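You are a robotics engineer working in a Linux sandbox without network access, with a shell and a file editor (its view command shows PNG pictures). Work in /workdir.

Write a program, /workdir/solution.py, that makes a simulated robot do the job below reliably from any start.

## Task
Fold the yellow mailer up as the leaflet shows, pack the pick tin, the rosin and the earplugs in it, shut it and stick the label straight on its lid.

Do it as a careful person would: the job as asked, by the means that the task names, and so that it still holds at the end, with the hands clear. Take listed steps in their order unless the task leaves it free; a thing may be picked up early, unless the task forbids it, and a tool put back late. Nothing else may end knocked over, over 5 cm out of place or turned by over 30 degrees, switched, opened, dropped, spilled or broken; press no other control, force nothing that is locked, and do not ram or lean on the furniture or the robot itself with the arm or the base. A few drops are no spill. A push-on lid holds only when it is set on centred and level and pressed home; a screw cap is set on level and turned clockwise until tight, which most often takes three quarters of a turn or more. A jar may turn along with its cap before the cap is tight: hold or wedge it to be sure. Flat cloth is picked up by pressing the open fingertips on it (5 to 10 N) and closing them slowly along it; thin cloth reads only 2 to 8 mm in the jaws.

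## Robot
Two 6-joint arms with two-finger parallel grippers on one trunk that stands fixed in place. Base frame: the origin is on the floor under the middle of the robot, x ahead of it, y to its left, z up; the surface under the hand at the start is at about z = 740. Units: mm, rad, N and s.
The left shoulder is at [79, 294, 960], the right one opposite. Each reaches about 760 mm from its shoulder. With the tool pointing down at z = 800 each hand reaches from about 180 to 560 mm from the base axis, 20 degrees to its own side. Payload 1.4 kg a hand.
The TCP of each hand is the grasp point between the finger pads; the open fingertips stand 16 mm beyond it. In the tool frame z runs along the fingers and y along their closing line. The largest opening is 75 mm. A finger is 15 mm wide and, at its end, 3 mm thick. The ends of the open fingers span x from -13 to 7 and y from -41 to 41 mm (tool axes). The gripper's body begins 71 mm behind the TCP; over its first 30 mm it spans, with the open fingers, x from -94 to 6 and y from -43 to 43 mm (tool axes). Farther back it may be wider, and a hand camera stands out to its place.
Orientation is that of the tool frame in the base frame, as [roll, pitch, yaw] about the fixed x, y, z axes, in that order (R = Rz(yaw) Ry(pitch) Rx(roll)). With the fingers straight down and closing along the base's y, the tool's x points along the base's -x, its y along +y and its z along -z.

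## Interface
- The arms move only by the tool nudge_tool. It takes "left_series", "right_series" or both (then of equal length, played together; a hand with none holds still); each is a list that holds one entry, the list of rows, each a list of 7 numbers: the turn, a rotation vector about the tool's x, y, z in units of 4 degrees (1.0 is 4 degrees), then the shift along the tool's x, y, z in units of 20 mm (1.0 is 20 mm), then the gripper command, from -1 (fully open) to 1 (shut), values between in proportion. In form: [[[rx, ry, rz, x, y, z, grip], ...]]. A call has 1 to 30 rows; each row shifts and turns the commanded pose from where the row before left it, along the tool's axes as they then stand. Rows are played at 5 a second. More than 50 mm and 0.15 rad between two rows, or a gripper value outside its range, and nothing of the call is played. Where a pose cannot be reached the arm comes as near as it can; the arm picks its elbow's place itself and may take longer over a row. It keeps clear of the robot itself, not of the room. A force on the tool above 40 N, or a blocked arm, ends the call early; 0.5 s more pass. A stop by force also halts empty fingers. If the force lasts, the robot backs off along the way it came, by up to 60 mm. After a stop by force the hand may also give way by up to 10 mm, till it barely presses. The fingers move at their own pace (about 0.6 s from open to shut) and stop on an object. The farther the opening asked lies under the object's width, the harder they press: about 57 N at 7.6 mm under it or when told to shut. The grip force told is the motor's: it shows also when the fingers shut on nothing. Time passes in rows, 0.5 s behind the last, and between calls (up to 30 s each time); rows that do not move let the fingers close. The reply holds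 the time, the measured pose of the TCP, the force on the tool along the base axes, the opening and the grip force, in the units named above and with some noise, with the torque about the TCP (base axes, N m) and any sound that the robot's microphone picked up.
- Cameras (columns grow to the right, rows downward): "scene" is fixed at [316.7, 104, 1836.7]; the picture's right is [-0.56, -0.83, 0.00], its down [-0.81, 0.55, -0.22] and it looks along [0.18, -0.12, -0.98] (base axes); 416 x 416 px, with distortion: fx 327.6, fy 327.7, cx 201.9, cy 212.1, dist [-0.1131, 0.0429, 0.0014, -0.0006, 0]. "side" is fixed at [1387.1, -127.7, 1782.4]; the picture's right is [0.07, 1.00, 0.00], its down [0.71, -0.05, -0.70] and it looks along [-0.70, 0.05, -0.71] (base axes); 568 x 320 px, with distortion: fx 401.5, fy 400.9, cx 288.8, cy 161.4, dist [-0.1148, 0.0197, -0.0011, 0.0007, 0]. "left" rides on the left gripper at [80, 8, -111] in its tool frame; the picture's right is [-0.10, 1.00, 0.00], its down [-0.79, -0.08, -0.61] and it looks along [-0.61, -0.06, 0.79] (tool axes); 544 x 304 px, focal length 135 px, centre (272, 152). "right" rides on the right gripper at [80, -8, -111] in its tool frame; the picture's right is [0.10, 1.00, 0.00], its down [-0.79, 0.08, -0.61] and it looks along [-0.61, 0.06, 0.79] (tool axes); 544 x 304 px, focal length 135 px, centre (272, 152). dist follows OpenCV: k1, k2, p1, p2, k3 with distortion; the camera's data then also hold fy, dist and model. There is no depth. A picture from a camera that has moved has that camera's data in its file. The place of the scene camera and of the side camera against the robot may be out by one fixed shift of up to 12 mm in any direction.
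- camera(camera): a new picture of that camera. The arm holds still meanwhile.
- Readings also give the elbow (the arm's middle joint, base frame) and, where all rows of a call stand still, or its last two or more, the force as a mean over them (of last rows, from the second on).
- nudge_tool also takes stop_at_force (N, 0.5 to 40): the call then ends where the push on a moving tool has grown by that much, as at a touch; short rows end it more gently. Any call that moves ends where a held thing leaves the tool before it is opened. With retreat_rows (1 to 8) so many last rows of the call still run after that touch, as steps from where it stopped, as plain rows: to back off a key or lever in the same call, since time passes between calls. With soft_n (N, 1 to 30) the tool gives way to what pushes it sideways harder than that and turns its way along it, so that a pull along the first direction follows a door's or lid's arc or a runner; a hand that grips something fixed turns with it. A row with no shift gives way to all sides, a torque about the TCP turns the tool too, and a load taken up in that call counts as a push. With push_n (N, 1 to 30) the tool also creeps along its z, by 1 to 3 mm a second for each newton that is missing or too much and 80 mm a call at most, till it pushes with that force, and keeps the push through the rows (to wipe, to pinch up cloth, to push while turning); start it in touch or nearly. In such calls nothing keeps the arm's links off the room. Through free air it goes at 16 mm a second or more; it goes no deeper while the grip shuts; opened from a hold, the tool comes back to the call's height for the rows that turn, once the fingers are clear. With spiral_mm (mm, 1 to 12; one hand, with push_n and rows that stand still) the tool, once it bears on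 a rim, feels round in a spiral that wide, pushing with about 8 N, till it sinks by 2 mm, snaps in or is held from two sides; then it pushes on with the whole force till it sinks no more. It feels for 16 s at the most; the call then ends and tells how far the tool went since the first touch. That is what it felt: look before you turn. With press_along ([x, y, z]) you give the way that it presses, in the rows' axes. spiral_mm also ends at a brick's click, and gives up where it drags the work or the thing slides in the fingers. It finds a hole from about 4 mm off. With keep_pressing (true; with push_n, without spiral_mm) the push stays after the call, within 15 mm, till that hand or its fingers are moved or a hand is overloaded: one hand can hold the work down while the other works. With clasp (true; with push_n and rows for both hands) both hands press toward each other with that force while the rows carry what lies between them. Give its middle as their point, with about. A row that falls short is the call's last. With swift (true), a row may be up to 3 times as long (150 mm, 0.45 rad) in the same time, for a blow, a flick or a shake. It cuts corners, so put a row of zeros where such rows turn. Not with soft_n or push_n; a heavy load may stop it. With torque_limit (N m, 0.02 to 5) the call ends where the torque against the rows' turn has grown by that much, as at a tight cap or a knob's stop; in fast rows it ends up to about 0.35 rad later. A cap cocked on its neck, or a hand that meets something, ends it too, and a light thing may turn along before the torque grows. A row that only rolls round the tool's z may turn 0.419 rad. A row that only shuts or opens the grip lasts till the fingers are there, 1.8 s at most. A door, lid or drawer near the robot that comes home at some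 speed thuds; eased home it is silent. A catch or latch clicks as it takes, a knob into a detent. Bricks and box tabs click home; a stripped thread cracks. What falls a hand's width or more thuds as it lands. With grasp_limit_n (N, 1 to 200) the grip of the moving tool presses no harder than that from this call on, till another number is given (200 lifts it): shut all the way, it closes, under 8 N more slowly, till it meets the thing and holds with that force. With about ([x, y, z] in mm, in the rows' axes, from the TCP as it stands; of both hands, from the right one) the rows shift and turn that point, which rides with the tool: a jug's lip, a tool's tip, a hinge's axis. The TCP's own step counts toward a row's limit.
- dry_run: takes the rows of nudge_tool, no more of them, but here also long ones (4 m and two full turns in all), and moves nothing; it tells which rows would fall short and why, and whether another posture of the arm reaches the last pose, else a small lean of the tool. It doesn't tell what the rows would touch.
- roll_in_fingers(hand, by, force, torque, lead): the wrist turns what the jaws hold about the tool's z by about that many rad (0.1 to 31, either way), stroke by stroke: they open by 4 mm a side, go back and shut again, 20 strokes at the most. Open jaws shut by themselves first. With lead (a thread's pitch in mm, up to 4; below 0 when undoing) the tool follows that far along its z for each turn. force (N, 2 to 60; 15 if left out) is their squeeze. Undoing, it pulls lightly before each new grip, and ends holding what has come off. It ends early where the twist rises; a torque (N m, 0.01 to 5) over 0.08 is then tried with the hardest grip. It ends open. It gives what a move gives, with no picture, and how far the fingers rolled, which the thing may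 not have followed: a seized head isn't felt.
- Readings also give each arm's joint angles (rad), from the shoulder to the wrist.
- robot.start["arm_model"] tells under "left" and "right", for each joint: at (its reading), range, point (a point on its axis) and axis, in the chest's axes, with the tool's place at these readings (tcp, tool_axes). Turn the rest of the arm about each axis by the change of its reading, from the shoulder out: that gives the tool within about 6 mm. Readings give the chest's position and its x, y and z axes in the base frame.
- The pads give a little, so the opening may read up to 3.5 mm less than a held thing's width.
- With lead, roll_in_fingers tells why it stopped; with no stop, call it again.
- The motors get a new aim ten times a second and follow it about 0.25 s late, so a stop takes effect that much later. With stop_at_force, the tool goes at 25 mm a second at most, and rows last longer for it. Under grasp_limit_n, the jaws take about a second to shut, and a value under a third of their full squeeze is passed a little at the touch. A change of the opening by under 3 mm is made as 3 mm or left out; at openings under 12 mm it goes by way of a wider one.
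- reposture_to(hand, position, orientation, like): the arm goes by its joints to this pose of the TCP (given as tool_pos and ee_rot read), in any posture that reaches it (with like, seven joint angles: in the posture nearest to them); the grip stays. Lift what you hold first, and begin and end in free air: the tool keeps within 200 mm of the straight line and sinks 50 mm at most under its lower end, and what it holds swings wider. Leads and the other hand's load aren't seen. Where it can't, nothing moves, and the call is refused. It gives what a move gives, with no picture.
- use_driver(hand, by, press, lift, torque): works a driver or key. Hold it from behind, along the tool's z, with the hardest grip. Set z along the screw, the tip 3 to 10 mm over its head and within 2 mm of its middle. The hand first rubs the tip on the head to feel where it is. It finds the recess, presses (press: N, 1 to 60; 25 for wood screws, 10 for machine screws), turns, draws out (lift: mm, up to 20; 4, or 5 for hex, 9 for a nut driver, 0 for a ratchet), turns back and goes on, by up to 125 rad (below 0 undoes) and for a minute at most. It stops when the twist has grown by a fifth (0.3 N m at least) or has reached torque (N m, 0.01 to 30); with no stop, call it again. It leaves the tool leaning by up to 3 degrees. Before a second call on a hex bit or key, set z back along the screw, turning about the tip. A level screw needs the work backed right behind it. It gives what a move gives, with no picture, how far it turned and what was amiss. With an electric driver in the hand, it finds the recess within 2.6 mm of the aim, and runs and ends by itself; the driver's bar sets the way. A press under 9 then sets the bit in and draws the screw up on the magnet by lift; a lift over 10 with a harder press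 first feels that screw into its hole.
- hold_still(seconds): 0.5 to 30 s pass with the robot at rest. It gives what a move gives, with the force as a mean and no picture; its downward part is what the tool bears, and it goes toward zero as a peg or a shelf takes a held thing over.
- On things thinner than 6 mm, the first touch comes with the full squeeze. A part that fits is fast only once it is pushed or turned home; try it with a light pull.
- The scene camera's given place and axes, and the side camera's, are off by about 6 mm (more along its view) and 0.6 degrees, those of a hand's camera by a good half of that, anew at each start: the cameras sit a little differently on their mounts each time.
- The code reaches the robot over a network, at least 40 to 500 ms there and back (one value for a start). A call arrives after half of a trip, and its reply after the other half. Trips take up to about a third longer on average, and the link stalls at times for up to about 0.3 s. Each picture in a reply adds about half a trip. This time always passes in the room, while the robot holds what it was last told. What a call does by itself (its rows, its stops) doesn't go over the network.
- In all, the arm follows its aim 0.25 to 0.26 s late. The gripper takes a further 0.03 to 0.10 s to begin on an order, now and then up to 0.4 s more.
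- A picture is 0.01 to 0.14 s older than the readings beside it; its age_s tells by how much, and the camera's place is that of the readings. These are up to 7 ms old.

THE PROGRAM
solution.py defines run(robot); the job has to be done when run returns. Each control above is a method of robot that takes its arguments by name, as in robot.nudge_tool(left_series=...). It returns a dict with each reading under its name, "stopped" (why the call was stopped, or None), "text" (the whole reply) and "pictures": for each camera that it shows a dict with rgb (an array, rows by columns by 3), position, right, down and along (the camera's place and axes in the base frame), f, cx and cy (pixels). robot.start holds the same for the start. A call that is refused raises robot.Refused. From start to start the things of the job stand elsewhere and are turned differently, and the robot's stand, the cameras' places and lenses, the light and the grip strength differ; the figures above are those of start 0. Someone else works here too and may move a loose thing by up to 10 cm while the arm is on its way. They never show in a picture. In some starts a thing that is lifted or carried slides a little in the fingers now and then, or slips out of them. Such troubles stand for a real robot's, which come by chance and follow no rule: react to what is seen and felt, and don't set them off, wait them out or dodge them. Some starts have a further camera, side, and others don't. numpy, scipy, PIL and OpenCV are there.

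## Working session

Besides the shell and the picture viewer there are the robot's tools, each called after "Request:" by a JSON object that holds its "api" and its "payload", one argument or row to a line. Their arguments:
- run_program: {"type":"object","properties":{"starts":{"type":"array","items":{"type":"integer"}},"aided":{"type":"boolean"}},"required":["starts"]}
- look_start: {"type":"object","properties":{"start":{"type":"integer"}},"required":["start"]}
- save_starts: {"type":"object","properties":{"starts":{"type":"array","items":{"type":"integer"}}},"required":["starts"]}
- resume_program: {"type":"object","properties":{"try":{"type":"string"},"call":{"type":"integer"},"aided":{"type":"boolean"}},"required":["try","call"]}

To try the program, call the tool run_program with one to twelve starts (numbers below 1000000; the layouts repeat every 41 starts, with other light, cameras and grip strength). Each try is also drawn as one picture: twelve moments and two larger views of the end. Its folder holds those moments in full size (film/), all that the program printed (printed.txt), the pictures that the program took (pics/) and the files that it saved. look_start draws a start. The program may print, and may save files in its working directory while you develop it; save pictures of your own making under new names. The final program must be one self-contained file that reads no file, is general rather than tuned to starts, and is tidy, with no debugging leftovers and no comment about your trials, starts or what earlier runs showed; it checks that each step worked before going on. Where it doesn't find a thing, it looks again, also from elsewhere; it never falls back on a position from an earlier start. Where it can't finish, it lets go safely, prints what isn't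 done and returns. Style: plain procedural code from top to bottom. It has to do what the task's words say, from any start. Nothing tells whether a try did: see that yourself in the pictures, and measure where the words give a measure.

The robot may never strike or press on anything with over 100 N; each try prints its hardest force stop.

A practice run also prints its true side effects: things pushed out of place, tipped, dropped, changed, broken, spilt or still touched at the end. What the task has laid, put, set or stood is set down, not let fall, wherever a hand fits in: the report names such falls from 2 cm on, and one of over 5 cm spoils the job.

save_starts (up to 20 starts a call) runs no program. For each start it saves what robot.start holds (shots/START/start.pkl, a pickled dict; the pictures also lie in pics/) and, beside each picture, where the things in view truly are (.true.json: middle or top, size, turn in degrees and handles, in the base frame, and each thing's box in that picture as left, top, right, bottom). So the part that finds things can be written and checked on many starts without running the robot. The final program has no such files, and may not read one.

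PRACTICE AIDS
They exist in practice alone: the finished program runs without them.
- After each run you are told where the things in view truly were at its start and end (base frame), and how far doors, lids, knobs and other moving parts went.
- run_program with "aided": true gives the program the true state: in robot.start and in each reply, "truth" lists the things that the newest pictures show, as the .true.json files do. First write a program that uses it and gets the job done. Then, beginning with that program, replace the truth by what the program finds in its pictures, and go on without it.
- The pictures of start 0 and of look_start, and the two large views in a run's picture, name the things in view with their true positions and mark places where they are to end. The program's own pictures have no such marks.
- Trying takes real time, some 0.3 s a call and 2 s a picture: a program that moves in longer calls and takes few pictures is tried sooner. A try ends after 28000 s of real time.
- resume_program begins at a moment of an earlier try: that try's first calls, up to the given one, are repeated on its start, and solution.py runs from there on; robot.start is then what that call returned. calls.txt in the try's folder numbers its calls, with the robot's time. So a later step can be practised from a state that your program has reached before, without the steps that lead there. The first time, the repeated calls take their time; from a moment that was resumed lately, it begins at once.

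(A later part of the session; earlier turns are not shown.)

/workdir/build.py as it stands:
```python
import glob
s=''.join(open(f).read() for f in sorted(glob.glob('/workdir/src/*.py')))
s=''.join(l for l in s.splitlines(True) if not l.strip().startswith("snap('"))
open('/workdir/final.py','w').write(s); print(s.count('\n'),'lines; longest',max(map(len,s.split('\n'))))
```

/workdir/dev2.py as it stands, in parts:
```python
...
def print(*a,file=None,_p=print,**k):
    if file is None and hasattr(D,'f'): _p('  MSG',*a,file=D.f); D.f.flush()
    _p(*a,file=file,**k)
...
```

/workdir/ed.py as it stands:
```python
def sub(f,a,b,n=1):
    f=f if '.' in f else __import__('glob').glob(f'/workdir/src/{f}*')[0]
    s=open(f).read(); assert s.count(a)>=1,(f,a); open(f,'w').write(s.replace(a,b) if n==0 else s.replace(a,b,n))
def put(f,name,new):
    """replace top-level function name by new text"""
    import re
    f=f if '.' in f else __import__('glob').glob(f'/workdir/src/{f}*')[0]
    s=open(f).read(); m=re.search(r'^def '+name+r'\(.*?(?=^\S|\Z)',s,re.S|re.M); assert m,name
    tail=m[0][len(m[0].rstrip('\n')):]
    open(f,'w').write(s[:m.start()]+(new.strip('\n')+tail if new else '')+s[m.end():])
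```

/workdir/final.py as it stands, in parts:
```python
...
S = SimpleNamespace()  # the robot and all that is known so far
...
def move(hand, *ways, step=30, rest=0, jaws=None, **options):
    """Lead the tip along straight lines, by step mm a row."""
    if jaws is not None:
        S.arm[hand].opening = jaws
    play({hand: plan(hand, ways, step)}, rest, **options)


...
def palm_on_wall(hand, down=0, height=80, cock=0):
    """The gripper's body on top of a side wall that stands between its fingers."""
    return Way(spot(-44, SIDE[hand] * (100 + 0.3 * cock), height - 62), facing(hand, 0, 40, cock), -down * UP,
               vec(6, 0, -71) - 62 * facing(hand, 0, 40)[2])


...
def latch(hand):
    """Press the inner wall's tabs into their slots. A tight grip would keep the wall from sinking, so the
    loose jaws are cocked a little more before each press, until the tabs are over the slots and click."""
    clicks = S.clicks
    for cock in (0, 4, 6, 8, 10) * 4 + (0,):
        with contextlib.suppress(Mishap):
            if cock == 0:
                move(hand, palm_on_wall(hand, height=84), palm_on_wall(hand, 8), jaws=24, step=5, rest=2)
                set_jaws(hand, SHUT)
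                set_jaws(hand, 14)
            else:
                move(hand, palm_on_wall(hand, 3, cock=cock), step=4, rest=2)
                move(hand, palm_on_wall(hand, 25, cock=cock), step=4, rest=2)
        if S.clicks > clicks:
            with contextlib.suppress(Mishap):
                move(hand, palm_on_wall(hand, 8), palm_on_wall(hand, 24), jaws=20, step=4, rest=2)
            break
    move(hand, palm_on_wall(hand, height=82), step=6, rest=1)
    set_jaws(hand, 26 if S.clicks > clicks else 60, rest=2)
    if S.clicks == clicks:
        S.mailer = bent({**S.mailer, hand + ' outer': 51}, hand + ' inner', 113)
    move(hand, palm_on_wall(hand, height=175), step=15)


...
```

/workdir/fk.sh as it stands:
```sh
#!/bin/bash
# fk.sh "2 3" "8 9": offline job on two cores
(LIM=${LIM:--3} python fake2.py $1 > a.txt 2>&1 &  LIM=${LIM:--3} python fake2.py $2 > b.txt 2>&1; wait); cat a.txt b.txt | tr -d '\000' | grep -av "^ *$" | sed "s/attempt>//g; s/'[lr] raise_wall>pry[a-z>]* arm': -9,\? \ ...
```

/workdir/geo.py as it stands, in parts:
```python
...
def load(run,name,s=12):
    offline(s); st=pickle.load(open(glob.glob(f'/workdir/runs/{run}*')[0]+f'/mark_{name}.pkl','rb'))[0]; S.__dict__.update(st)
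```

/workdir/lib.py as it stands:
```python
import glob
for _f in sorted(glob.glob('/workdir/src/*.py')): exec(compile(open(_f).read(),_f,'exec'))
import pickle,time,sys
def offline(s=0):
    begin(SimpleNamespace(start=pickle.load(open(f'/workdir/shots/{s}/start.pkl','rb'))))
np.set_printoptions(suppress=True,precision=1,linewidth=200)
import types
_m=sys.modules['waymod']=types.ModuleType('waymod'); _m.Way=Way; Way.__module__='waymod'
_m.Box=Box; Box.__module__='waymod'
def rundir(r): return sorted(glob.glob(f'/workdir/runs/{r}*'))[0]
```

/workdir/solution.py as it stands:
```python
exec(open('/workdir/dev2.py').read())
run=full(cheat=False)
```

```bash
cd /workdir; cat > rims.py <<'E'
exec(open('/workdir/dev2.py').read())
for d in sorted(sum([glob.glob(f'/workdir/runs/{a}_*') for a in sys.argv[1:]],[])):
    T,_=pickle.load(open(d+'/trace.pkl','rb'))
    m=T[-1]['m']
    if m: print(d.split('/')[-1],*[f"{m[h+' '+k]:.0f}" for h in('left','right') for k in('outer','rim','inner')],'| walls',round(m['front']),round(m['back']),'lid',round(m['lid']),'tuck',round(m['tuck']),'wings',round(m['left wing']),round(m['right wing']))
E
python rims.py 094 095; tail -60 runs/095_start46/printed.txt | cut -c1-200; ls runs/095_start46
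```

```text
094_start39 90 88 92 90 94 86 | walls 89 91 lid 91 tuck 89 wings 89 92
094_start41 90 85 95 90 85 94 | walls 89 91 lid 91 tuck 88 wings 89 89
094_start42 90 82 97 90 81 99 | walls 89 91 lid 91 tuck 88 wings 89 89
094_start44 90 87 92 90 88 91 | walls 89 91 lid 91 tuck 88 wings 90 89
094_start45 90 84 96 90 81 99 | walls 89 91 lid 91 tuck 88 wings 89 89
094_start47 90 88 92 90 80 100 | walls 89 91 lid 92 tuck 88 wings 90 93
094_start49 90 86 93 90 84 95 | walls 89 91 lid 91 tuck 88 wings 89 94
094_start50 90 88 91 90 84 95 | walls 89 91 lid 91 tuck 88 wings 93 89
094_start54 90 86 93 90 82 97 | walls 89 91 lid 91 tuck 88 wings 91 93
094_start56 90 87 92 90 84 95 | walls 89 91 lid 91 tuck 88 wings 89 92
094_start57 90 78 101 90 94 86 | walls 89 91 lid 91 tuck 88 wings 92 89
094_start66 90 85 94 90 85 94 | walls 89 91 lid 91 tuck 89 wings 91 92
095_start43 90 87 92 90 88 91 | walls 89 91 lid 91 tuck 88 wings 91 90
095_start46 90 73 106 90 80 99 | walls 89 91 lid 92 tuck 88 wings 95 90
095_start48 90 79 101 90 88 91 | walls 89 91 lid 91 tuck 88 wings 89 94
095_start52 90 82 97 90 94 86 | walls 89 91 lid 91 tuck 88 wings 89 93
095_start53 90 84 96 90 93 86 | walls 89 91 lid 91 tuck 88 wings 89 89
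095_start55 90 88 92 90 94 86 | walls 89 91 lid 91 tuck 88 wings 89 90
095_start58 90 87 93 90 82 98 | walls 89 91 lid 91 tuck 88 wings 89 91
095_start68 90 81 99 90 83 97 | walls 89 91 lid 91 tuck 88 wings 91 91
095_start85 90 86 93 90 81 99 | walls 89 91 lid 91 tuck 88 wings 90 90
095_start97 90 86 93 90 82 98 | walls 89 91 lid 91 tuck 88 wings 89 91
sticking the label on: the label is still on its feeder
calls.txt
film
film.png
log.pkl
mark_103.pkl
mark_199.pkl
mark_255.pkl
mark_303.pkl
mark_319.pkl
mark_336.pkl
mark_353.pkl
mark_36.pkl
mark_366.pkl
mark_391.pkl
mark_413.pkl
mark_463.pkl
mark_487.pkl
mark_507.pkl
mark_541.pkl
mark_563.pkl
mark_584.pkl
mark_611.pkl
mark_622.pkl
mark_642.pkl
mark_661.pkl
mark_712.pkl
mark_753.pkl
mark_783.pkl
out.txt
pics
printed.txt
solution.py
trace.pkl
```

```bash
cd /workdir; python - <<'E'
from ed import *
sub('40',"""                move(hand, palm_on_wall(hand, 3, cock=cock), step=4, rest=2)
                move(hand, palm_on_wall(hand, 25, cock=cock), step=4, rest=2)
""","""                move(hand, palm_on_wall(hand, 3, cock=cock), step=4, rest=2)
                if S.clicks == clicks:
                    move(hand, palm_on_wall(hand, 25, cock=cock), step=4, rest=2)
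""")
E
cp solution.py dev_solution.py; ./fk.sh "10" "35"; python build.py; cp final.py solution.py; wc solution.py; python -m pyflakes solution.py 2>&1 | head; python -c "import ast;ast.parse(open('/workdir/solution.py').read())"
```

```text
10 [345.  10.] end call 502 t 1209  
     {pushes: 3, make_room>push_item>hold SLACK: 15, make_room>push_item SLACK: 15, raise_wall>put_at SLACK: 5, fold_ear>bend_over SLACK: 5}
35 [345.   0.] end call 501 t 1215  
     {pushes: 3, make_room>push_item>hold SLACK: 23, make_room>push_item SLACK: 23, raise_wall>put_at SLACK: 5, raise_wall>pinch SLACK: 5, fold_ear>bend_over SLACK: 5, stick_label>peel_label SLACK: 21}
2076 lines; longest 120
 2076 12130 95242 solution.py
python3.13: No module named pyflakes
```

Request:
{"api": "run_program", "payload": {
  "starts": [133,158,130,137,126,151,131,136,154,134,160,162],
  "aided": false
}}

```text
start 133: the program ran to its end; ended at 1680 s after 816 calls; force stops 1, the hardest at 40 N; side effects: none; picture: runs/096_start133/film.png
truly, at the start (base frame, mm): yellow mailer middle [307.0, -142.0, 741.0], turned -112.0 degrees; pick tin middle [220.0, 281.0, 748.0], turned -74.0 degrees; yellow mailer inside top [311.0, -143.0, 743.0], turned -112.0 degrees; rosin middle [422.0, 276.0, 748.0], turned -66.0 degrees; earplugs middle [327.0, 264.0, 748.0], turned -73.0 degrees; label middle [334.0, -427.0, 815.0], turned -56.0 degrees; yellow mailer left inner wall middle [391.0, 62.0, 741.0], turned to 0.0 degrees (shut 90.0, open 0.0); yellow mailer left front ear middle [268.0, 11.0, 741.0], turned to -0.0 degrees (shut 90.0, open 0.0); yellow mailer left wall top middle [376.0, 25.0, 741.0], turned to 0.0 degrees (shut 90.0, open 0.0); yellow mailer front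 wall middle [219.0, -105.0, 741.0], turned to 0.0 degrees (shut 90.0, open 0.0); yellow mailer back wall middle [396.0, -178.0, 741.0], turned to -0.0 degrees (shut 90.0, open 0.0); yellow mailer left outer wall middle [361.0, -12.0, 741.0], turned to -0.0 degrees (shut 90.0, open 0.0); yellow mailer left back ear middle [443.0, -61.0, 741.0], turned to 0.0 degrees (shut 90.0, open 0.0); yellow mailer right outer wall middle [253.0, -272.0, 741.0], turned to -0.0 degrees (shut 90.0, open 0.0); yellow mailer right front ear middle [171.0, -222.0, 741.0], turned to -0.0 degrees (shut 90.0, open 0.0); yellow mailer right back ear middle [346.0, -295.0, 741.0], turned to 0.0 degrees (shut 90.0, open 0.0)
truly, at the end (base frame, mm): yellow mailer middle [387.0, -23.0, 741.0], turned -68.0 degrees; pick tin middle [407.0, -49.0, 751.0], turned 21.0 degrees; yellow mailer inside top [390.0, -21.0, 743.0], turned -68.0 degrees; rosin middle [383.0, 11.0, 751.0], turned 21.0 degrees; earplugs middle [412.0, -40.0, 768.0], turned 20.0 degrees; label middle [396.0, -40.0, 816.0], turned -69.0 degrees; yellow mailer right wall top middle [423.0, -116.0, 816.0], turned to 87.6 degrees (shut 90.0, open 0.0); yellow mailer left wall top middle [350.0, 70.0, 816.0], turned to 87.6 degrees (shut 90.0, open 0.0); yellow mailer right front ear middle [393.0, -128.0, 777.0], turned to 89.5 degrees (shut 90.0, open 0.0); yellow mailer left back ear middle [380.0, 82.0, 777.0], turned to 89.5 degrees (shut 90.0, open 0.0); yellow mailer right outer wall middle [425.0, -119.0, 779.0], turned to 89.6 degrees (shut 90.0, open 0.0); yellow mailer left outer wall middle [349.0, 73.0, 779.0], turned to 89.6 degrees (shut 90.0, open 0.0); yellow mailer right lid wing middle [421.0, -106.0,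 786.0], turned to 93.9 degrees (shut 90.0, open 0.0); yellow mailer right inner wall middle [422.0, -113.0, 779.0], turned to 91.8 degrees (shut 90.0, open 0.0); yellow mailer left lid wing middle [355.0, 62.0, 786.0], turned to 93.1 degrees (shut 90.0, open 0.0); yellow mailer left inner wall middle [351.0, 67.0, 779.0], turned to 91.8 degrees (shut 90.0, open 0.0)
truly, parts that move: yellow mailer left inner wall turns from 90 (shut) to 0 (open) degrees: 0 at the start, 0 to 131.4 on the way, 91.8 at the end; yellow mailer left front ear turns from 90 (shut) to 0 (open) degrees: -0 at the start, -1.2 to 143.3 on the way, 89.5 at the end; yellow mailer left wall top turns from 90 (shut) to 0 (open) degrees: 0 at the start, -2.8 to 88.8 on the way, 87.6 at the end; yellow mailer front wall turns from 90 (shut) to 0 (open) degrees: 0 at the start, 0 to 143.3 on the way, 89.4 at the end; yellow mailer back wall turns from 90 (shut) to 0 (open) degrees: -0 at the start, -0.4 to 141.3 on the way, 90.9 at the end; yellow mailer left outer wall turns from 90 (shut) to 0 (open) degrees: -0 at the start, -0 to 92.4 on the way, 89.6 at the end; yellow mailer left back ear turns from 90 (shut) to 0 (open) degrees: 0 at the start, -9 to 151 on the way, 89.5 at the end; yellow mailer right outer wall turns from 90 (shut) to 0 (open) degrees: -0 at the start, -0 to 90.4 on the way, 89.6 at the end
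raising the front wall: the fingers missed the card
folding in the right back ear: stopped in row 24 (right hand): the force on the tool passed its limit at 40 N (the readings are from after the stop); the commanded pose is now the measured one

start 158: the program ran to its end; ended at 1583 s after 771 calls; force stops 0; side effects: none; picture: runs/096_start158/film.png
truly, at the start (base frame, mm): yellow mailer middle [311.0, -190.0, 741.0], turned -66.0 degrees; pick tin middle [197.0, 212.0, 748.0], turned -103.0 degrees; yellow mailer inside top [314.0, -188.0, 743.0], turned -66.0 degrees; rosin middle [437.0, 150.0, 748.0], turned 160.0 degrees; earplugs middle [334.0, 168.0, 748.0], turned -64.0 degrees; label middle [287.0, -540.0, 815.0], turned -64.0 degrees; yellow mailer left inner wall middle [220.0, 12.0, 741.0], turned to 0.0 degrees (shut 90.0, open 0.0); yellow mailer left wall top middle [236.0, -25.0, 741.0], turned to 0.0 degrees (shut 90.0, open 0.0); yellow mailer right front ear middle [276.0, -344.0, 741.0], turned to -0.0 degrees (shut 90.0, open 0.0); yellow mailer front wall middle [223.0, -229.0, 741.0], turned to 0.0 degrees (shut 90.0, open 0.0); yellow mailer left outer wall middle [253.0, -61.0, 741.0], turned to -0.0 degrees (shut 90.0, open 0.0); yellow mailer right outer wall middle [368.0, -318.0, 741.0], turned to -0.0 degrees (shut 90.0, open 0.0); yellow mailer left back ear middle [345.0, -35.0, 741.0], turned to 0.0 degrees (shut 90.0, open 0.0); yellow mailer right wall top middle [385.0, -354.0, 741.0], turned to 0.0 degrees (shut 90.0, open 0.0); yellow mailer right back ear middle [449.0, -266.0, 741.0], turned to 0.0 degrees (shut 90.0, open 0.0); yellow mailer back wall middle [398.0, -150.0, 741.0],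 turned to -0.0 degrees (shut 90.0, open 0.0)
truly, at the end (base frame, mm): yellow mailer middle [378.0, -31.0, 741.0], turned -65.0 degrees; pick tin middle [397.0, -52.0, 751.0], turned 24.0 degrees; yellow mailer inside top [382.0, -29.0, 743.0], turned -65.0 degrees; rosin middle [369.0, 7.0, 751.0], turned -155.0 degrees; earplugs middle [401.0, -44.0, 768.0], turned 25.0 degrees; label middle [389.0, -49.0, 815.0], turned -65.0 degrees; yellow mailer right wall top middle [420.0, -122.0, 816.0], turned to 88.0 degrees (shut 90.0, open 0.0); yellow mailer left wall top middle [336.0, 60.0, 816.0], turned to 85.5 degrees (shut 90.0, open 0.0); yellow mailer right front ear middle [390.0, -135.0, 777.0], turned to 89.5 degrees (shut 90.0, open 0.0); yellow mailer left back ear middle [365.0, 74.0, 777.0], turned to 89.5 degrees (shut 90.0, open 0.0); yellow mailer right outer wall middle [421.0, -125.0, 779.0], turned to 89.6 degrees (shut 90.0, open 0.0); yellow mailer left outer wall middle [335.0, 63.0, 779.0], turned to 89.6 degrees (shut 90.0, open 0.0); yellow mailer right lid wing middle [418.0, -113.0, 786.0], turned to 91.1 degrees (shut 90.0, open 0.0); yellow mailer left lid wing middle [341.0, 54.0, 786.0], turned to 89.2 degrees (shut 90.0, open 0.0); yellow mailer right inner wall middle [418.0, -118.0, 779.0], turned to 91.5 degrees (shut 90.0, open 0.0); yellow mailer left inner wall middle [338.0, 57.0, 780.0], turned to 94.0 degrees (shut 90.0, open 0.0)
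truly, parts that move: yellow mailer left inner wall turns from 90 (shut) to 0 (open) degrees: 0 at the start, 0 to 131.6 on the way, 94 at the end; yellow mailer left wall top turns from 90 (shut) to 0 (open) degrees: 0 at the start, -2.7 to 88 on the way, 85.5 at the end; yellow mailer right front ear turns from 90 (shut) to 0 (open) degrees: -0 at the start, -25.3 to 146.4 on the way, 89.5 at the end; yellow mailer front wall turns from 90 (shut) to 0 (open) degrees: 0 at the start, 0 to 142.1 on the way, 89.4 at the end; yellow mailer left outer wall turns from 90 (shut) to 0 (open) degrees: -0 at the start, -0 to 91 on the way, 89.6 at the end; yellow mailer right outer wall turns from 90 (shut) to 0 (open) degrees: -0 at the start, -2.7 to 90.4 on the way, 89.6 at the end; yellow mailer left back ear turns from 90 (shut) to 0 (open) degrees: 0 at the start, -13 to 144.2 on the way, 89.5 at the end; yellow mailer right wall top turns from 90 (shut) to 0 (open) degrees: 0 at the start, -2.7 to 89.1 on the way, 88 at the end
packing the rosin: the fingers do not hold the rosin

start 130: the program ran to its end; ended at 1463 s after 769 calls; force stops 0; side effects: none; picture: runs/096_start130/film.png
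truly, at the start (base frame, mm): yellow mailer middle [446.0, -189.0, 741.0], turned -109.0 degrees; pick tin middle [300.0, 225.0, 748.0], turned -89.0 degrees; yellow mailer inside top [450.0, -190.0, 743.0], turned -109.0 degrees; rosin middle [549.0, 254.0, 748.0], turned -38.0 degrees; earplugs middle [435.0, 194.0, 748.0], turned -109.0 degrees; label middle [423.0, -525.0, 815.0], turned -83.0 degrees; yellow mailer front wall middle [355.0, -158.0, 741.0], turned to 0.0 degrees (shut 90.0, open 0.0); yellow mailer right front ear middle [316.0, -278.0, 741.0], turned to -0.0 degrees (shut 90.0, open 0.0); yellow mailer right outer wall middle [401.0, -322.0, 741.0], turned to -0.0 degrees (shut 90.0, open 0.0); yellow mailer right wall top middle [388.0, -360.0, 741.0], turned to 0.0 degrees (shut 90.0, open 0.0); yellow mailer left front ear middle [397.0, -39.0, 741.0], turned to -0.0 degrees (shut 90.0, open 0.0); yellow mailer back wall middle [537.0, -219.0, 741.0], turned to -0.0 degrees (shut 90.0, open 0.0); yellow mailer right inner wall middle [376.0, -398.0, 741.0], turned to 0.0 degrees (shut 90.0, open 0.0); yellow mailer left outer wall middle [491.0, -56.0, 741.0], turned to -0.0 degrees (shut 90.0, open 0.0); yellow mailer right back ear middle [495.0, -339.0, 741.0], turned to 0.0 degrees (shut 90.0, open 0.0); yellow mailer left inner wall middle [516.0, 20.0, 741.0], turned to 0.0 degrees (shut 90.0, open 0.0)
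truly, at the end (base frame, mm): yellow mailer middle [386.0, -34.0, 741.0], turned -68.0 degrees; pick tin middle [406.0, -58.0, 751.0], turned 21.0 degrees; yellow mailer inside top [390.0, -32.0, 743.0], turned -68.0 degrees; rosin middle [383.0, 2.0, 751.0], turned 21.0 degrees; earplugs middle [401.0, -53.0, 768.0], turned -159.0 degrees; label middle [395.0, -56.0, 815.0], turned -69.0 degrees; yellow mailer right wall top middle [424.0, -126.0, 816.0], turned to 86.1 degrees (shut 90.0, open 0.0); yellow mailer left wall top middle [348.0, 59.0, 816.0], turned to 84.5 degrees (shut 90.0, open 0.0); yellow mailer right front ear middle [393.0, -139.0, 777.0], turned to 89.5 degrees (shut 90.0, open 0.0); yellow mailer right outer wall middle [425.0, -130.0, 779.0], turned to 89.6 degrees (shut 90.0, open 0.0); yellow mailer left back ear middle [378.0, 71.0, 777.0], turned to 89.5 degrees (shut 90.0, open 0.0); yellow mailer right inner wall middle [422.0, -123.0, 780.0], turned to 93.4 degrees (shut 90.0, open 0.0); yellow mailer right lid wing middle [421.0, -116.0, 786.0], turned to 94.4 degrees (shut 90.0, open 0.0); yellow mailer left outer wall middle [347.0, 62.0, 779.0], turned to 89.7 degrees (shut 90.0, open 0.0); yellow mailer left lid wing middle [353.0, 53.0, 786.0], turned to 89.2 degrees (shut 90.0, open 0.0); yellow mailer left inner wall middle [350.0, 56.0, 780.0], turned to 95.0 degrees (shut 90.0, open 0.0)
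truly, parts that move: yellow mailer front wall turns from 90 (shut) to 0 (open) degrees: 0 at the start, 0 to 142.9 on the way, 89.4 at the end; yellow mailer right front ear turns from 90 (shut) to 0 (open) degrees: -0 at the start, -23.1 to 146.9 on the way, 89.5 at the end; yellow mailer right outer wall turns from 90 (shut) to 0 (open) degrees: -0 at the start, -0 to 90.4 on the way, 89.6 at the end; yellow mailer right wall top turns from 90 (shut) to 0 (open) degrees: 0 at the start, -2.6 to 87.3 on the way, 86.1 at the end; yellow mailer left front ear turns from 90 (shut) to 0 (open) degrees: -0 at the start, -1.2 to 146.8 on the way, 89.5 at the end; yellow mailer back wall turns from 90 (shut) to 0 (open) degrees: -0 at the start, -0 to 142.3 on the way, 90.8 at the end; yellow mailer right inner wall turns from 90 (shut) to 0 (open) degrees: 0 at the start, -0.1 to 140.8 on the way, 93.4 at the end; yellow mailer left outer wall turns from 90 (shut) to 0 (open) degrees: -0 at the start, -0 to 92.6 on the way, 89.7 at the end

start 137: the program ran to its end; ended at 1431 s after 735 calls; force stops 0; side effects: none; picture: runs/096_start137/film.png
truly, at the start (base frame, mm): yellow mailer middle [416.0, -164.0, 741.0], turned -111.0 degrees; pick tin middle [300.0, 264.0, 748.0], turned -82.0 degrees; yellow mailer inside top [420.0, -166.0, 743.0], turned -111.0 degrees; rosin middle [525.0, 276.0, 748.0], turned -165.0 degrees; earplugs middle [428.0, 204.0, 748.0], turned -85.0 degrees; label middle [398.0, -473.0, 815.0], turned -92.0 degrees; yellow mailer left front ear middle [373.0, -12.0, 741.0], turned to -0.0 degrees (shut 90.0, open 0.0); yellow mailer front wall middle [327.0, -130.0, 741.0], turned to 0.0 degrees (shut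 90.0, open 0.0); yellow mailer left inner wall middle [495.0, 42.0, 741.0], turned to 0.0 degrees (shut 90.0, open 0.0); yellow mailer left wall top middle [481.0, 5.0, 741.0], turned to 0.0 degrees (shut 90.0, open 0.0); yellow mailer right front ear middle [283.0, -249.0, 741.0], turned to -0.0 degrees (shut 90.0, open 0.0); yellow mailer left outer wall middle [466.0, -33.0, 741.0], turned to -0.0 degrees (shut 90.0, open 0.0); yellow mailer right outer wall middle [367.0, -295.0, 741.0], turned to -0.0 degrees (shut 90.0, open 0.0); yellow mailer right wall top middle [352.0, -333.0, 741.0], turned to 0.0 degrees (shut 90.0, open 0.0); yellow mailer right inner wall middle [338.0, -370.0, 741.0], turned to 0.0 degrees (shut 90.0, open 0.0); yellow mailer back wall middle [506.0, -198.0, 741.0], turned to -0.0 degrees (shut 90.0, open 0.0)
truly, at the end (base frame, mm): yellow mailer middle [385.0, -29.0, 741.0], turned -71.0 degrees; pick tin middle [401.0, -52.0, 751.0], turned 18.0 degrees; yellow mailer inside top [389.0, -28.0, 743.0], turned -71.0 degrees; rosin middle [384.0, 10.0, 751.0], turned -162.0 degrees; earplugs middle [408.0, -43.0, 768.0], turned 17.0 degrees; label middle [390.0, -53.0, 815.0], turned -72.0 degrees; yellow mailer right wall top middle [417.0, -124.0, 816.0], turned to 84.1 degrees (shut 90.0, open 0.0); yellow mailer left wall top middle [353.0, 66.0, 816.0], turned to 87.6 degrees (shut 90.0, open 0.0); yellow mailer right front ear middle [386.0, -135.0, 777.0], turned to 89.5 degrees (shut 90.0, open 0.0); yellow mailer left back ear middle [383.0, 76.0, 777.0], turned to 89.5 degrees (shut 90.0, open 0.0); yellow mailer right outer wall middle [418.0, -127.0, 779.0], turned to 89.7 degrees (shut 90.0, open 0.0); yellow mailer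 right lid wing middle [416.0, -115.0, 786.0], turned to 90.8 degrees (shut 90.0, open 0.0); yellow mailer right inner wall middle [416.0, -121.0, 780.0], turned to 95.3 degrees (shut 90.0, open 0.0); yellow mailer left outer wall middle [352.0, 69.0, 779.0], turned to 89.6 degrees (shut 90.0, open 0.0); yellow mailer left lid wing middle [357.0, 58.0, 786.0], turned to 90.1 degrees (shut 90.0, open 0.0); yellow mailer left inner wall middle [354.0, 62.0, 779.0], turned to 91.9 degrees (shut 90.0, open 0.0)
truly, parts that move: yellow mailer left front ear turns from 90 (shut) to 0 (open) degrees: -0 at the start, -1.2 to 144.7 on the way, 89.5 at the end; yellow mailer front wall turns from 90 (shut) to 0 (open) degrees: 0 at the start, 0 to 142 on the way, 89.4 at the end; yellow mailer left inner wall turns from 90 (shut) to 0 (open) degrees: 0 at the start, -0.1 to 130.7 on the way, 91.9 at the end; yellow mailer left wall top turns from 90 (shut) to 0 (open) degrees: 0 at the start, -2.4 to 88.7 on the way, 87.6 at the end; yellow mailer right front ear turns from 90 (shut) to 0 (open) degrees: -0 at the start, -22.9 to 151.7 on the way, 89.5 at the end; yellow mailer left outer wall turns from 90 (shut) to 0 (open) degrees: -0 at the start, -0.1 to 91.9 on the way, 89.6 at the end; yellow mailer right outer wall turns from 90 (shut) to 0 (open) degrees: -0 at the start, -0 to 90.4 on the way, 89.7 at the end; yellow mailer right wall top turns from 90 (shut) to 0 (open) degrees: 0 at the start, -2.8 to 84.4 on the way, 84.1 at the end

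start 126: the program ran to its end; ended at 1538 s after 807 calls; force stops 0; side effects: none; picture: runs/096_start126/film.png
truly, at the start (base frame, mm): yellow mailer middle [464.0, -165.0, 741.0], turned -112.0 degrees; pick tin middle [383.0, 191.0, 748.0], turned -86.0 degrees; yellow mailer inside top [468.0, -167.0, 743.0], turned -112.0 degrees; rosin middle [593.0, 224.0, 748.0], turned 21.0 degrees; earplugs middle [485.0, 150.0, 748.0], turned -80.0 degrees; label middle [455.0, -516.0, 815.0], turned -103.0 degrees; yellow mailer right inner wall middle [382.0, -370.0, 741.0], turned to 0.0 degrees (shut 90.0, open 0.0); yellow mailer right wall top middle [397.0, -333.0, 741.0], turned to 0.0 degrees (shut 90.0, open 0.0); label feeder middle [492.0, -525.0, 777.0], turned -103.0 degrees; yellow mailer right front ear middle [329.0, -247.0, 741.0], turned to -0.0 degrees (shut 90.0, open 0.0); yellow mailer right outer wall middle [412.0, -296.0, 741.0], turned to -0.0 degrees (shut 90.0, open 0.0); yellow mailer right back ear middle [505.0, -318.0, 741.0], turned to 0.0 degrees (shut 90.0, open 0.0)
truly, at the end (base frame, mm): yellow mailer middle [382.0, -26.0, 741.0], turned -69.0 degrees; pick tin middle [392.0, -53.0, 751.0], turned 20.0 degrees; yellow mailer inside top [385.0, -25.0, 743.0], turned -69.0 degrees; rosin middle [377.0, 10.0, 751.0], turned 20.0 degrees; earplugs middle [402.0, -41.0, 768.0], turned 19.0 degrees; label middle [389.0, -49.0, 815.0], turned -69.0 degrees; yellow mailer right wall top middle [417.0, -120.0, 816.0], turned to 84.2 degrees (shut 90.0, open 0.0); yellow mailer left wall top middle [346.0, 67.0, 816.0], turned to 78.2 degrees (shut 90.0, open 0.0); yellow mailer right front ear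 middle [386.0, -132.0, 777.0], turned to 89.5 degrees (shut 90.0, open 0.0); yellow mailer left back ear middle [376.0, 79.0, 777.0], turned to 89.6 degrees (shut 90.0, open 0.0); yellow mailer right outer wall middle [418.0, -123.0, 779.0], turned to 89.7 degrees (shut 90.0, open 0.0); yellow mailer right lid wing middle [416.0, -112.0, 786.0], turned to 89.7 degrees (shut 90.0, open 0.0); yellow mailer right inner wall middle [416.0, -116.0, 780.0], turned to 95.2 degrees (shut 90.0, open 0.0); yellow mailer left outer wall middle [345.0, 71.0, 779.0], turned to 89.7 degrees (shut 90.0, open 0.0); yellow mailer left lid wing middle [351.0, 59.0, 786.0], turned to 92.9 degrees (shut 90.0, open 0.0); yellow mailer left inner wall middle [348.0, 64.0, 780.0], turned to 101.1 degrees (shut 90.0, open 0.0)
truly, parts that move: yellow mailer right inner wall turns from 90 (shut) to 0 (open) degrees: 0 at the start, 0 to 136.6 on the way, 95.2 at the end; yellow mailer right wall top turns from 90 (shut) to 0 (open) degrees: 0 at the start, -2.7 to 84.4 on the way, 84.2 at the end; yellow mailer right front ear turns from 90 (shut) to 0 (open) degrees: -0 at the start, -22 to 150.3 on the way, 89.5 at the end; yellow mailer right outer wall turns from 90 (shut) to 0 (open) degrees: -0 at the start, -0 to 90.4 on the way, 89.7 at the end; yellow mailer right back ear turns from 90 (shut) to 0 (open) degrees: 0 at the start, -1.1 to 142.3 on the way, 89.5 at the end; yellow mailer left front ear turns from 90 (shut) to 0 (open) degrees: -0 at the start, -1.2 to 149.5 on the way, 89.5 at the end; yellow mailer front wall turns from 90 (shut) to 0 (open) degrees: 0 at the start, 0 to 142.1 on the way, 89.4 at the end; yellow mailer back wall turns from 90 (shut) to 0 (open) degrees: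 -0 at the start, -0.3 to 142 on the way, 91 at the end

start 151: the program ran to its end; ended at 1473 s after 776 calls; force stops 0; side effects: none; picture: runs/096_start151/film.png
truly, at the start (base frame, mm): yellow mailer middle [280.0, -114.0, 741.0], turned -75.0 degrees; pick tin middle [229.0, 240.0, 748.0], turned -109.0 degrees; yellow mailer inside top [284.0, -113.0, 743.0], turned -75.0 degrees; rosin middle [438.0, 288.0, 748.0], turned 136.0 degrees; earplugs middle [322.0, 224.0, 748.0], turned -96.0 degrees; label middle [332.0, -512.0, 815.0], turned -109.0 degrees; yellow mailer left back ear middle [338.0, 32.0, 741.0], turned to 0.0 degrees (shut 90.0, open 0.0); yellow mailer back wall middle [373.0, -89.0, 741.0], turned to -0.0 degrees (shut 90.0, open 0.0); yellow mailer left wall top middle [233.0, 61.0, 741.0], turned to 0.0 degrees (shut 90.0, open 0.0); yellow mailer left inner wall middle [223.0, 99.0, 741.0], turned to 0.0 degrees (shut 90.0, open 0.0); yellow mailer left outer wall middle [243.0, 22.0, 741.0], turned to -0.0 degrees (shut 90.0, open 0.0); yellow mailer left lid wing middle [433.0, 51.0, 741.0], turned to 0.0 degrees (shut 90.0, open 0.0); yellow mailer front wall middle [187.0, -139.0, 741.0], turned to 0.0 degrees (shut 90.0, open 0.0); yellow mailer right outer wall middle [316.0, -250.0, 741.0], turned to -0.0 degrees (shut 90.0, open 0.0); yellow mailer right back ear middle [404.0, -212.0, 741.0], turned to 0.0 degrees (shut 90.0, open 0.0); yellow mailer lid middle [464.0, -65.0, 741.0], turned to -0.0 degrees (shut 90.0, open 0.0)
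truly, at the end (base frame, mm): yellow mailer middle [383.0, -26.0, 741.0], turned -68.0 degrees; pick tin middle [396.0, -55.0, 751.0], turned -160.0 degrees; yellow mailer inside top [387.0, -24.0, 743.0], turned -68.0 degrees; rosin middle [380.0, 8.0, 751.0], turned -159.0 degrees; earplugs middle [405.0, -42.0, 768.0], turned -159.0 degrees; label middle [392.0, -43.0, 815.0], turned -69.0 degrees; yellow mailer left wall top middle [346.0, 67.0, 816.0], turned to 86.9 degrees (shut 90.0, open 0.0); yellow mailer right wall top middle [421.0, -118.0, 816.0], turned to 80.9 degrees (shut 90.0, open 0.0); yellow mailer left back ear middle [375.0, 79.0, 777.0], turned to 89.5 degrees (shut 90.0, open 0.0); yellow mailer right front ear middle [390.0, -131.0, 777.0], turned to 89.5 degrees (shut 90.0, open 0.0); yellow mailer left outer wall middle [344.0, 70.0, 779.0], turned to 89.6 degrees (shut 90.0, open 0.0); yellow mailer left lid wing middle [351.0, 60.0, 786.0], turned to 92.1 degrees (shut 90.0, open 0.0); yellow mailer left inner wall middle [347.0, 64.0, 779.0], turned to 92.6 degrees (shut 90.0, open 0.0); yellow mailer right outer wall middle [422.0, -121.0, 779.0], turned to 89.7 degrees (shut 90.0, open 0.0); yellow mailer right lid wing middle [419.0, -110.0, 786.0], turned to 90.1 degrees (shut 90.0, open 0.0); yellow mailer right inner wall middle [419.0, -115.0, 780.0], turned to 98.4 degrees (shut 90.0, open 0.0)
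truly, parts that move: yellow mailer left back ear turns from 90 (shut) to 0 (open) degrees: 0 at the start, -10.3 to 149.3 on the way, 89.5 at the end; yellow mailer back wall turns from 90 (shut) to 0 (open) degrees: -0 at the start, -0.1 to 141.7 on the way, 90.9 at the end; yellow mailer left wall top turns from 90 (shut) to 0 (open) degrees: 0 at the start, -2.8 to 88.9 on the way, 86.9 at the end; yellow mailer left inner wall turns from 90 (shut) to 0 (open) degrees: 0 at the start, 0 to 132.3 on the way, 92.6 at the end; yellow mailer left outer wall turns from 90 (shut) to 0 (open) degrees: -0 at the start, -0.1 to 91.8 on the way, 89.6 at the end; yellow mailer left lid wing turns from 90 (shut) to 0 (open) degrees: 0 at the start, -29.7 to 154.8 on the way, 92.1 at the end; yellow mailer front wall turns from 90 (shut) to 0 (open) degrees: 0 at the start, 0 to 142 on the way, 89.4 at the end; yellow mailer right outer wall turns from 90 (shut) to 0 (open) degrees: -0 at the start, -1.9 to 90.4 on the way, 89.7 at the end

start 131: the program ran to its end; ended at 1518 s after 797 calls; force stops 0; side effects: none; picture: runs/096_start131/film.png
truly, at the start (base frame, mm): yellow mailer middle [459.0, -125.0, 741.0], turned -115.0 degrees; pick tin middle [366.0, 216.0, 748.0], turned -76.0 degrees; yellow mailer inside top [463.0, -127.0, 743.0], turned -115.0 degrees; rosin middle [574.0, 251.0, 748.0], turned 81.0 degrees; earplugs middle [483.0, 216.0, 748.0], turned -92.0 degrees; label middle [480.0, -531.0, 815.0], turned -72.0 degrees; yellow mailer right inner wall middle [365.0, -324.0, 741.0], turned to 0.0 degrees (shut 90.0, open 0.0); yellow mailer left front ear middle [428.0, 30.0, 741.0], turned to -0.0 degrees (shut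 90.0, open 0.0); yellow mailer front wall middle [373.0, -84.0, 741.0], turned to 0.0 degrees (shut 90.0, open 0.0); yellow mailer right wall top middle [382.0, -288.0, 741.0], turned to 0.0 degrees (shut 90.0, open 0.0); label feeder middle [516.0, -519.0, 777.0], turned -72.0 degrees; yellow mailer right outer wall middle [399.0, -252.0, 741.0], turned to -0.0 degrees (shut 90.0, open 0.0); yellow mailer right front ear middle [320.0, -199.0, 741.0], turned to -0.0 degrees (shut 90.0, open 0.0); yellow mailer left outer wall middle [519.0, 2.0, 741.0], turned to -0.0 degrees (shut 90.0, open 0.0); yellow mailer left wall top middle [536.0, 39.0, 741.0], turned to 0.0 degrees (shut 90.0, open 0.0); yellow mailer right back ear middle [491.0, -280.0, 741.0], turned to 0.0 degrees (shut 90.0, open 0.0)
truly, at the end (base frame, mm): yellow mailer middle [378.0, -20.0, 741.0], turned -65.0 degrees; pick tin middle [395.0, -41.0, 751.0], turned 23.0 degrees; yellow mailer inside top [382.0, -18.0, 743.0], turned -65.0 degrees; rosin middle [369.0, 19.0, 751.0], turned 25.0 degrees; earplugs middle [393.0, -35.0, 768.0], turned -156.0 degrees; label middle [379.0, -39.0, 815.0], turned -65.0 degrees; yellow mailer right wall top middle [420.0, -111.0, 816.0], turned to 82.8 degrees (shut 90.0, open 0.0); yellow mailer left wall top middle [336.0, 71.0, 816.0], turned to 85.7 degrees (shut 90.0, open 0.0); yellow mailer left back ear middle [365.0, 84.0, 777.0], turned to 89.5 degrees (shut 90.0, open 0.0); yellow mailer right outer wall middle [422.0, -114.0, 779.0], turned to 89.7 degrees (shut 90.0, open 0.0); yellow mailer right lid wing middle [419.0, -103.0, 786.0], turned to 89.2 degrees (shut 90.0, open 0.0); yellow mailer left outer wall middle [334.0, 74.0, 779.0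], turned to 89.6 degrees (shut 90.0, open 0.0); yellow mailer left lid wing middle [341.0, 64.0, 786.0], turned to 90.4 degrees (shut 90.0, open 0.0); yellow mailer right inner wall middle [419.0, -107.0, 780.0], turned to 96.6 degrees (shut 90.0, open 0.0); yellow mailer left inner wall middle [337.0, 67.0, 780.0], turned to 93.8 degrees (shut 90.0, open 0.0); yellow mailer right back ear middle [449.0, -97.0, 777.0], turned to 89.5 degrees (shut 90.0, open 0.0)
truly, parts that move: yellow mailer right inner wall turns from 90 (shut) to 0 (open) degrees: 0 at the start, 0 to 138.6 on the way, 96.6 at the end; yellow mailer left front ear turns from 90 (shut) to 0 (open) degrees: -0 at the start, -1.2 to 143.5 on the way, 89.5 at the end; yellow mailer front wall turns from 90 (shut) to 0 (open) degrees: 0 at the start, 0 to 140.7 on the way, 89.4 at the end; yellow mailer right wall top turns from 90 (shut) to 0 (open) degrees: 0 at the start, -2.6 to 84 on the way, 82.8 at the end; yellow mailer right outer wall turns from 90 (shut) to 0 (open) degrees: -0 at the start, -0 to 90.4 on the way, 89.7 at the end; yellow mailer right front ear turns from 90 (shut) to 0 (open) degrees: -0 at the start, -24.2 to 153.5 on the way, 89.5 at the end; yellow mailer left outer wall turns from 90 (shut) to 0 (open) degrees: -0 at the start, -0 to 91.3 on the way, 89.6 at the end; yellow mailer left wall top turns from 90 (shut) to 0 (open) degrees: 0 at the start, -2.7 to 88.4 on the way, 85.7 at the end

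start 136: the program ran to its end; ended at 1525 s after 735 calls; force stops 0; side effects: none; picture: runs/096_start136/film.png
truly, at the start (base frame, mm): yellow mailer middle [320.0, -131.0, 741.0], turned -53.0 degrees; pick tin middle [266.0, 226.0, 748.0], turned -62.0 degrees; yellow mailer inside top [323.0, -128.0, 743.0], turned -53.0 degrees; rosin middle [485.0, 317.0, 748.0], turned 12.0 degrees; earplugs middle [359.0, 244.0, 748.0], turned -84.0 degrees; label middle [359.0, -462.0, 815.0], turned -92.0 degrees; yellow mailer left back ear middle [321.0, 27.0, 741.0], turned to 0.0 degrees (shut 90.0, open 0.0); yellow mailer left lid wing middle [401.0, 79.0, 741.0], turned to 0.0 degrees (shut 90.0, open 0.0); yellow mailer left wall top middle [212.0, 14.0, 741.0], turned to 0.0 degrees (shut 90.0, open 0.0); yellow mailer left inner wall middle [188.0, 46.0, 741.0], turned to 0.0 degrees (shut 90.0, open 0.0); yellow mailer left outer wall middle [236.0, -18.0, 741.0], turned to -0.0 degrees (shut 90.0, open 0.0); yellow mailer back wall middle [397.0, -73.0, 741.0], turned to -0.0 degrees (shut 90.0, open 0.0); yellow mailer lid middle [473.0, -17.0, 741.0], turned to -0.0 degrees (shut 90.0, open 0.0); yellow mailer left front ear middle [169.0, -86.0, 741.0], turned to -0.0 degrees (shut 90.0, open 0.0); yellow mailer front wall middle [243.0, -188.0, 741.0], turned to 0.0 degrees (shut 90.0, open 0.0); yellow mailer tuck flap middle [546.0, 37.0, 741.0], turned to -0.0 degrees (shut 90.0, open 0.0)
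truly, at the end (base frame, mm): yellow mailer middle [381.0, -26.0, 741.0], turned -65.0 degrees; pick tin middle [401.0, -48.0, 751.0], turned 24.0 degrees; yellow mailer inside top [385.0, -25.0, 743.0], turned -65.0 degrees; rosin middle [371.0, 8.0, 751.0], turned 25.0 degrees; earplugs middle [405.0, -39.0, 768.0], turned 24.0 degrees; label middle [391.0, -45.0, 815.0], turned -66.0 degrees; yellow mailer left wall top middle [339.0, 65.0, 816.0], turned to 86.7 degrees (shut 90.0, open 0.0); yellow mailer right wall top middle [423.0, -117.0, 816.0], turned to 80.6 degrees (shut 90.0, open 0.0); yellow mailer left back ear middle [368.0, 78.0, 777.0], turned to 89.5 degrees (shut 90.0, open 0.0); yellow mailer right front ear middle [393.0, -131.0, 777.0], turned to 89.5 degrees (shut 90.0, open 0.0); yellow mailer left outer wall middle [338.0, 68.0, 779.0], turned to 89.6 degrees (shut 90.0, open 0.0); yellow mailer left lid wing middle [345.0, 56.0, 786.0], turned to 93.8 degrees (shut 90.0, open 0.0); yellow mailer right outer wall middle [425.0, -120.0, 779.0], turned to 89.7 degrees (shut 90.0, open 0.0); yellow mailer left inner wall middle [341.0, 61.0, 779.0], turned to 92.8 degrees (shut 90.0, open 0.0); yellow mailer right lid wing middle [421.0, -109.0, 786.0], turned to 91.1 degrees (shut 90.0, open 0.0); yellow mailer right inner wall middle [422.0, -114.0, 780.0], turned to 98.7 degrees (shut 90.0, open 0.0)
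truly, parts that move: yellow mailer left back ear turns from 90 (shut) to 0 (open) degrees: 0 at the start, -13.6 to 151.2 on the way, 89.5 at the end; yellow mailer left lid wing turns from 90 (shut) to 0 (open) degrees: 0 at the start, -30.2 to 158.4 on the way, 93.8 at the end; yellow mailer left wall top turns from 90 (shut) to 0 (open) degrees: 0 at the start, -2.6 to 89.3 on the way, 86.7 at the end; yellow mailer left inner wall turns from 90 (shut) to 0 (open) degrees: 0 at the start, 0 to 131.8 on the way, 92.8 at the end; yellow mailer left outer wall turns from 90 (shut) to 0 (open) degrees: -0 at the start, -0.1 to 91.1 on the way, 89.6 at the end; yellow mailer back wall turns from 90 (shut) to 0 (open) degrees: -0 at the start, -0.2 to 141.3 on the way, 91 at the end; yellow mailer lid turns from 90 (shut) to 0 (open) degrees: -0 at the start, -6.3 to 91.3 on the way, 91.2 at the end; yellow mailer left front ear turns from 90 (shut) to 0 (open) degrees: -0 at the start, -1.2 to 145 on the way, 89.5 at the end

start 154: the program ran to its end; ended at 1517 s after 733 calls; force stops 1, the hardest at 40 N; side effects: none; picture: runs/096_start154/film.png
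truly, at the start (base frame, mm): yellow mailer middle [329.0, -120.0, 741.0], turned -82.0 degrees; pick tin middle [275.0, 208.0, 748.0], turned -70.0 degrees; yellow mailer inside top [333.0, -119.0, 743.0], turned -82.0 degrees; rosin middle [511.0, 293.0, 748.0], turned 64.0 degrees; earplugs middle [383.0, 241.0, 748.0], turned -108.0 degrees; label middle [386.0, -479.0, 815.0], turned -55.0 degrees; yellow mailer left inner wall middle [297.0, 98.0, 741.0], turned to 0.0 degrees (shut 90.0, open 0.0); yellow mailer front wall middle [234.0, -134.0, 741.0], turned to 0.0 degrees (shut 90.0, open 0.0); yellow mailer left wall top middle [302.0, 59.0, 741.0], turned to 0.0 degrees (shut 90.0, open 0.0); yellow mailer back wall middle [424.0, -106.0, 741.0], turned to -0.0 degrees (shut 90.0, open 0.0); yellow mailer left outer wall middle [308.0, 19.0, 741.0], turned to -0.0 degrees (shut 90.0, open 0.0); yellow mailer right outer wall middle [349.0, -259.0, 741.0], turned to -0.0 degrees (shut 90.0, open 0.0); yellow mailer right front ear middle [254.0, -259.0, 741.0], turned to -0.0 degrees (shut 90.0, open 0.0); yellow mailer left front ear middle [217.0, -9.0, 741.0], turned to -0.0 degrees (shut 90.0, open 0.0); yellow mailer left back ear middle [404.0, 19.0, 741.0], turned to 0.0 degrees (shut 90.0, open 0.0); yellow mailer right back ear middle [441.0, -231.0, 741.0], turned to 0.0 degrees (shut 90.0, open 0.0)
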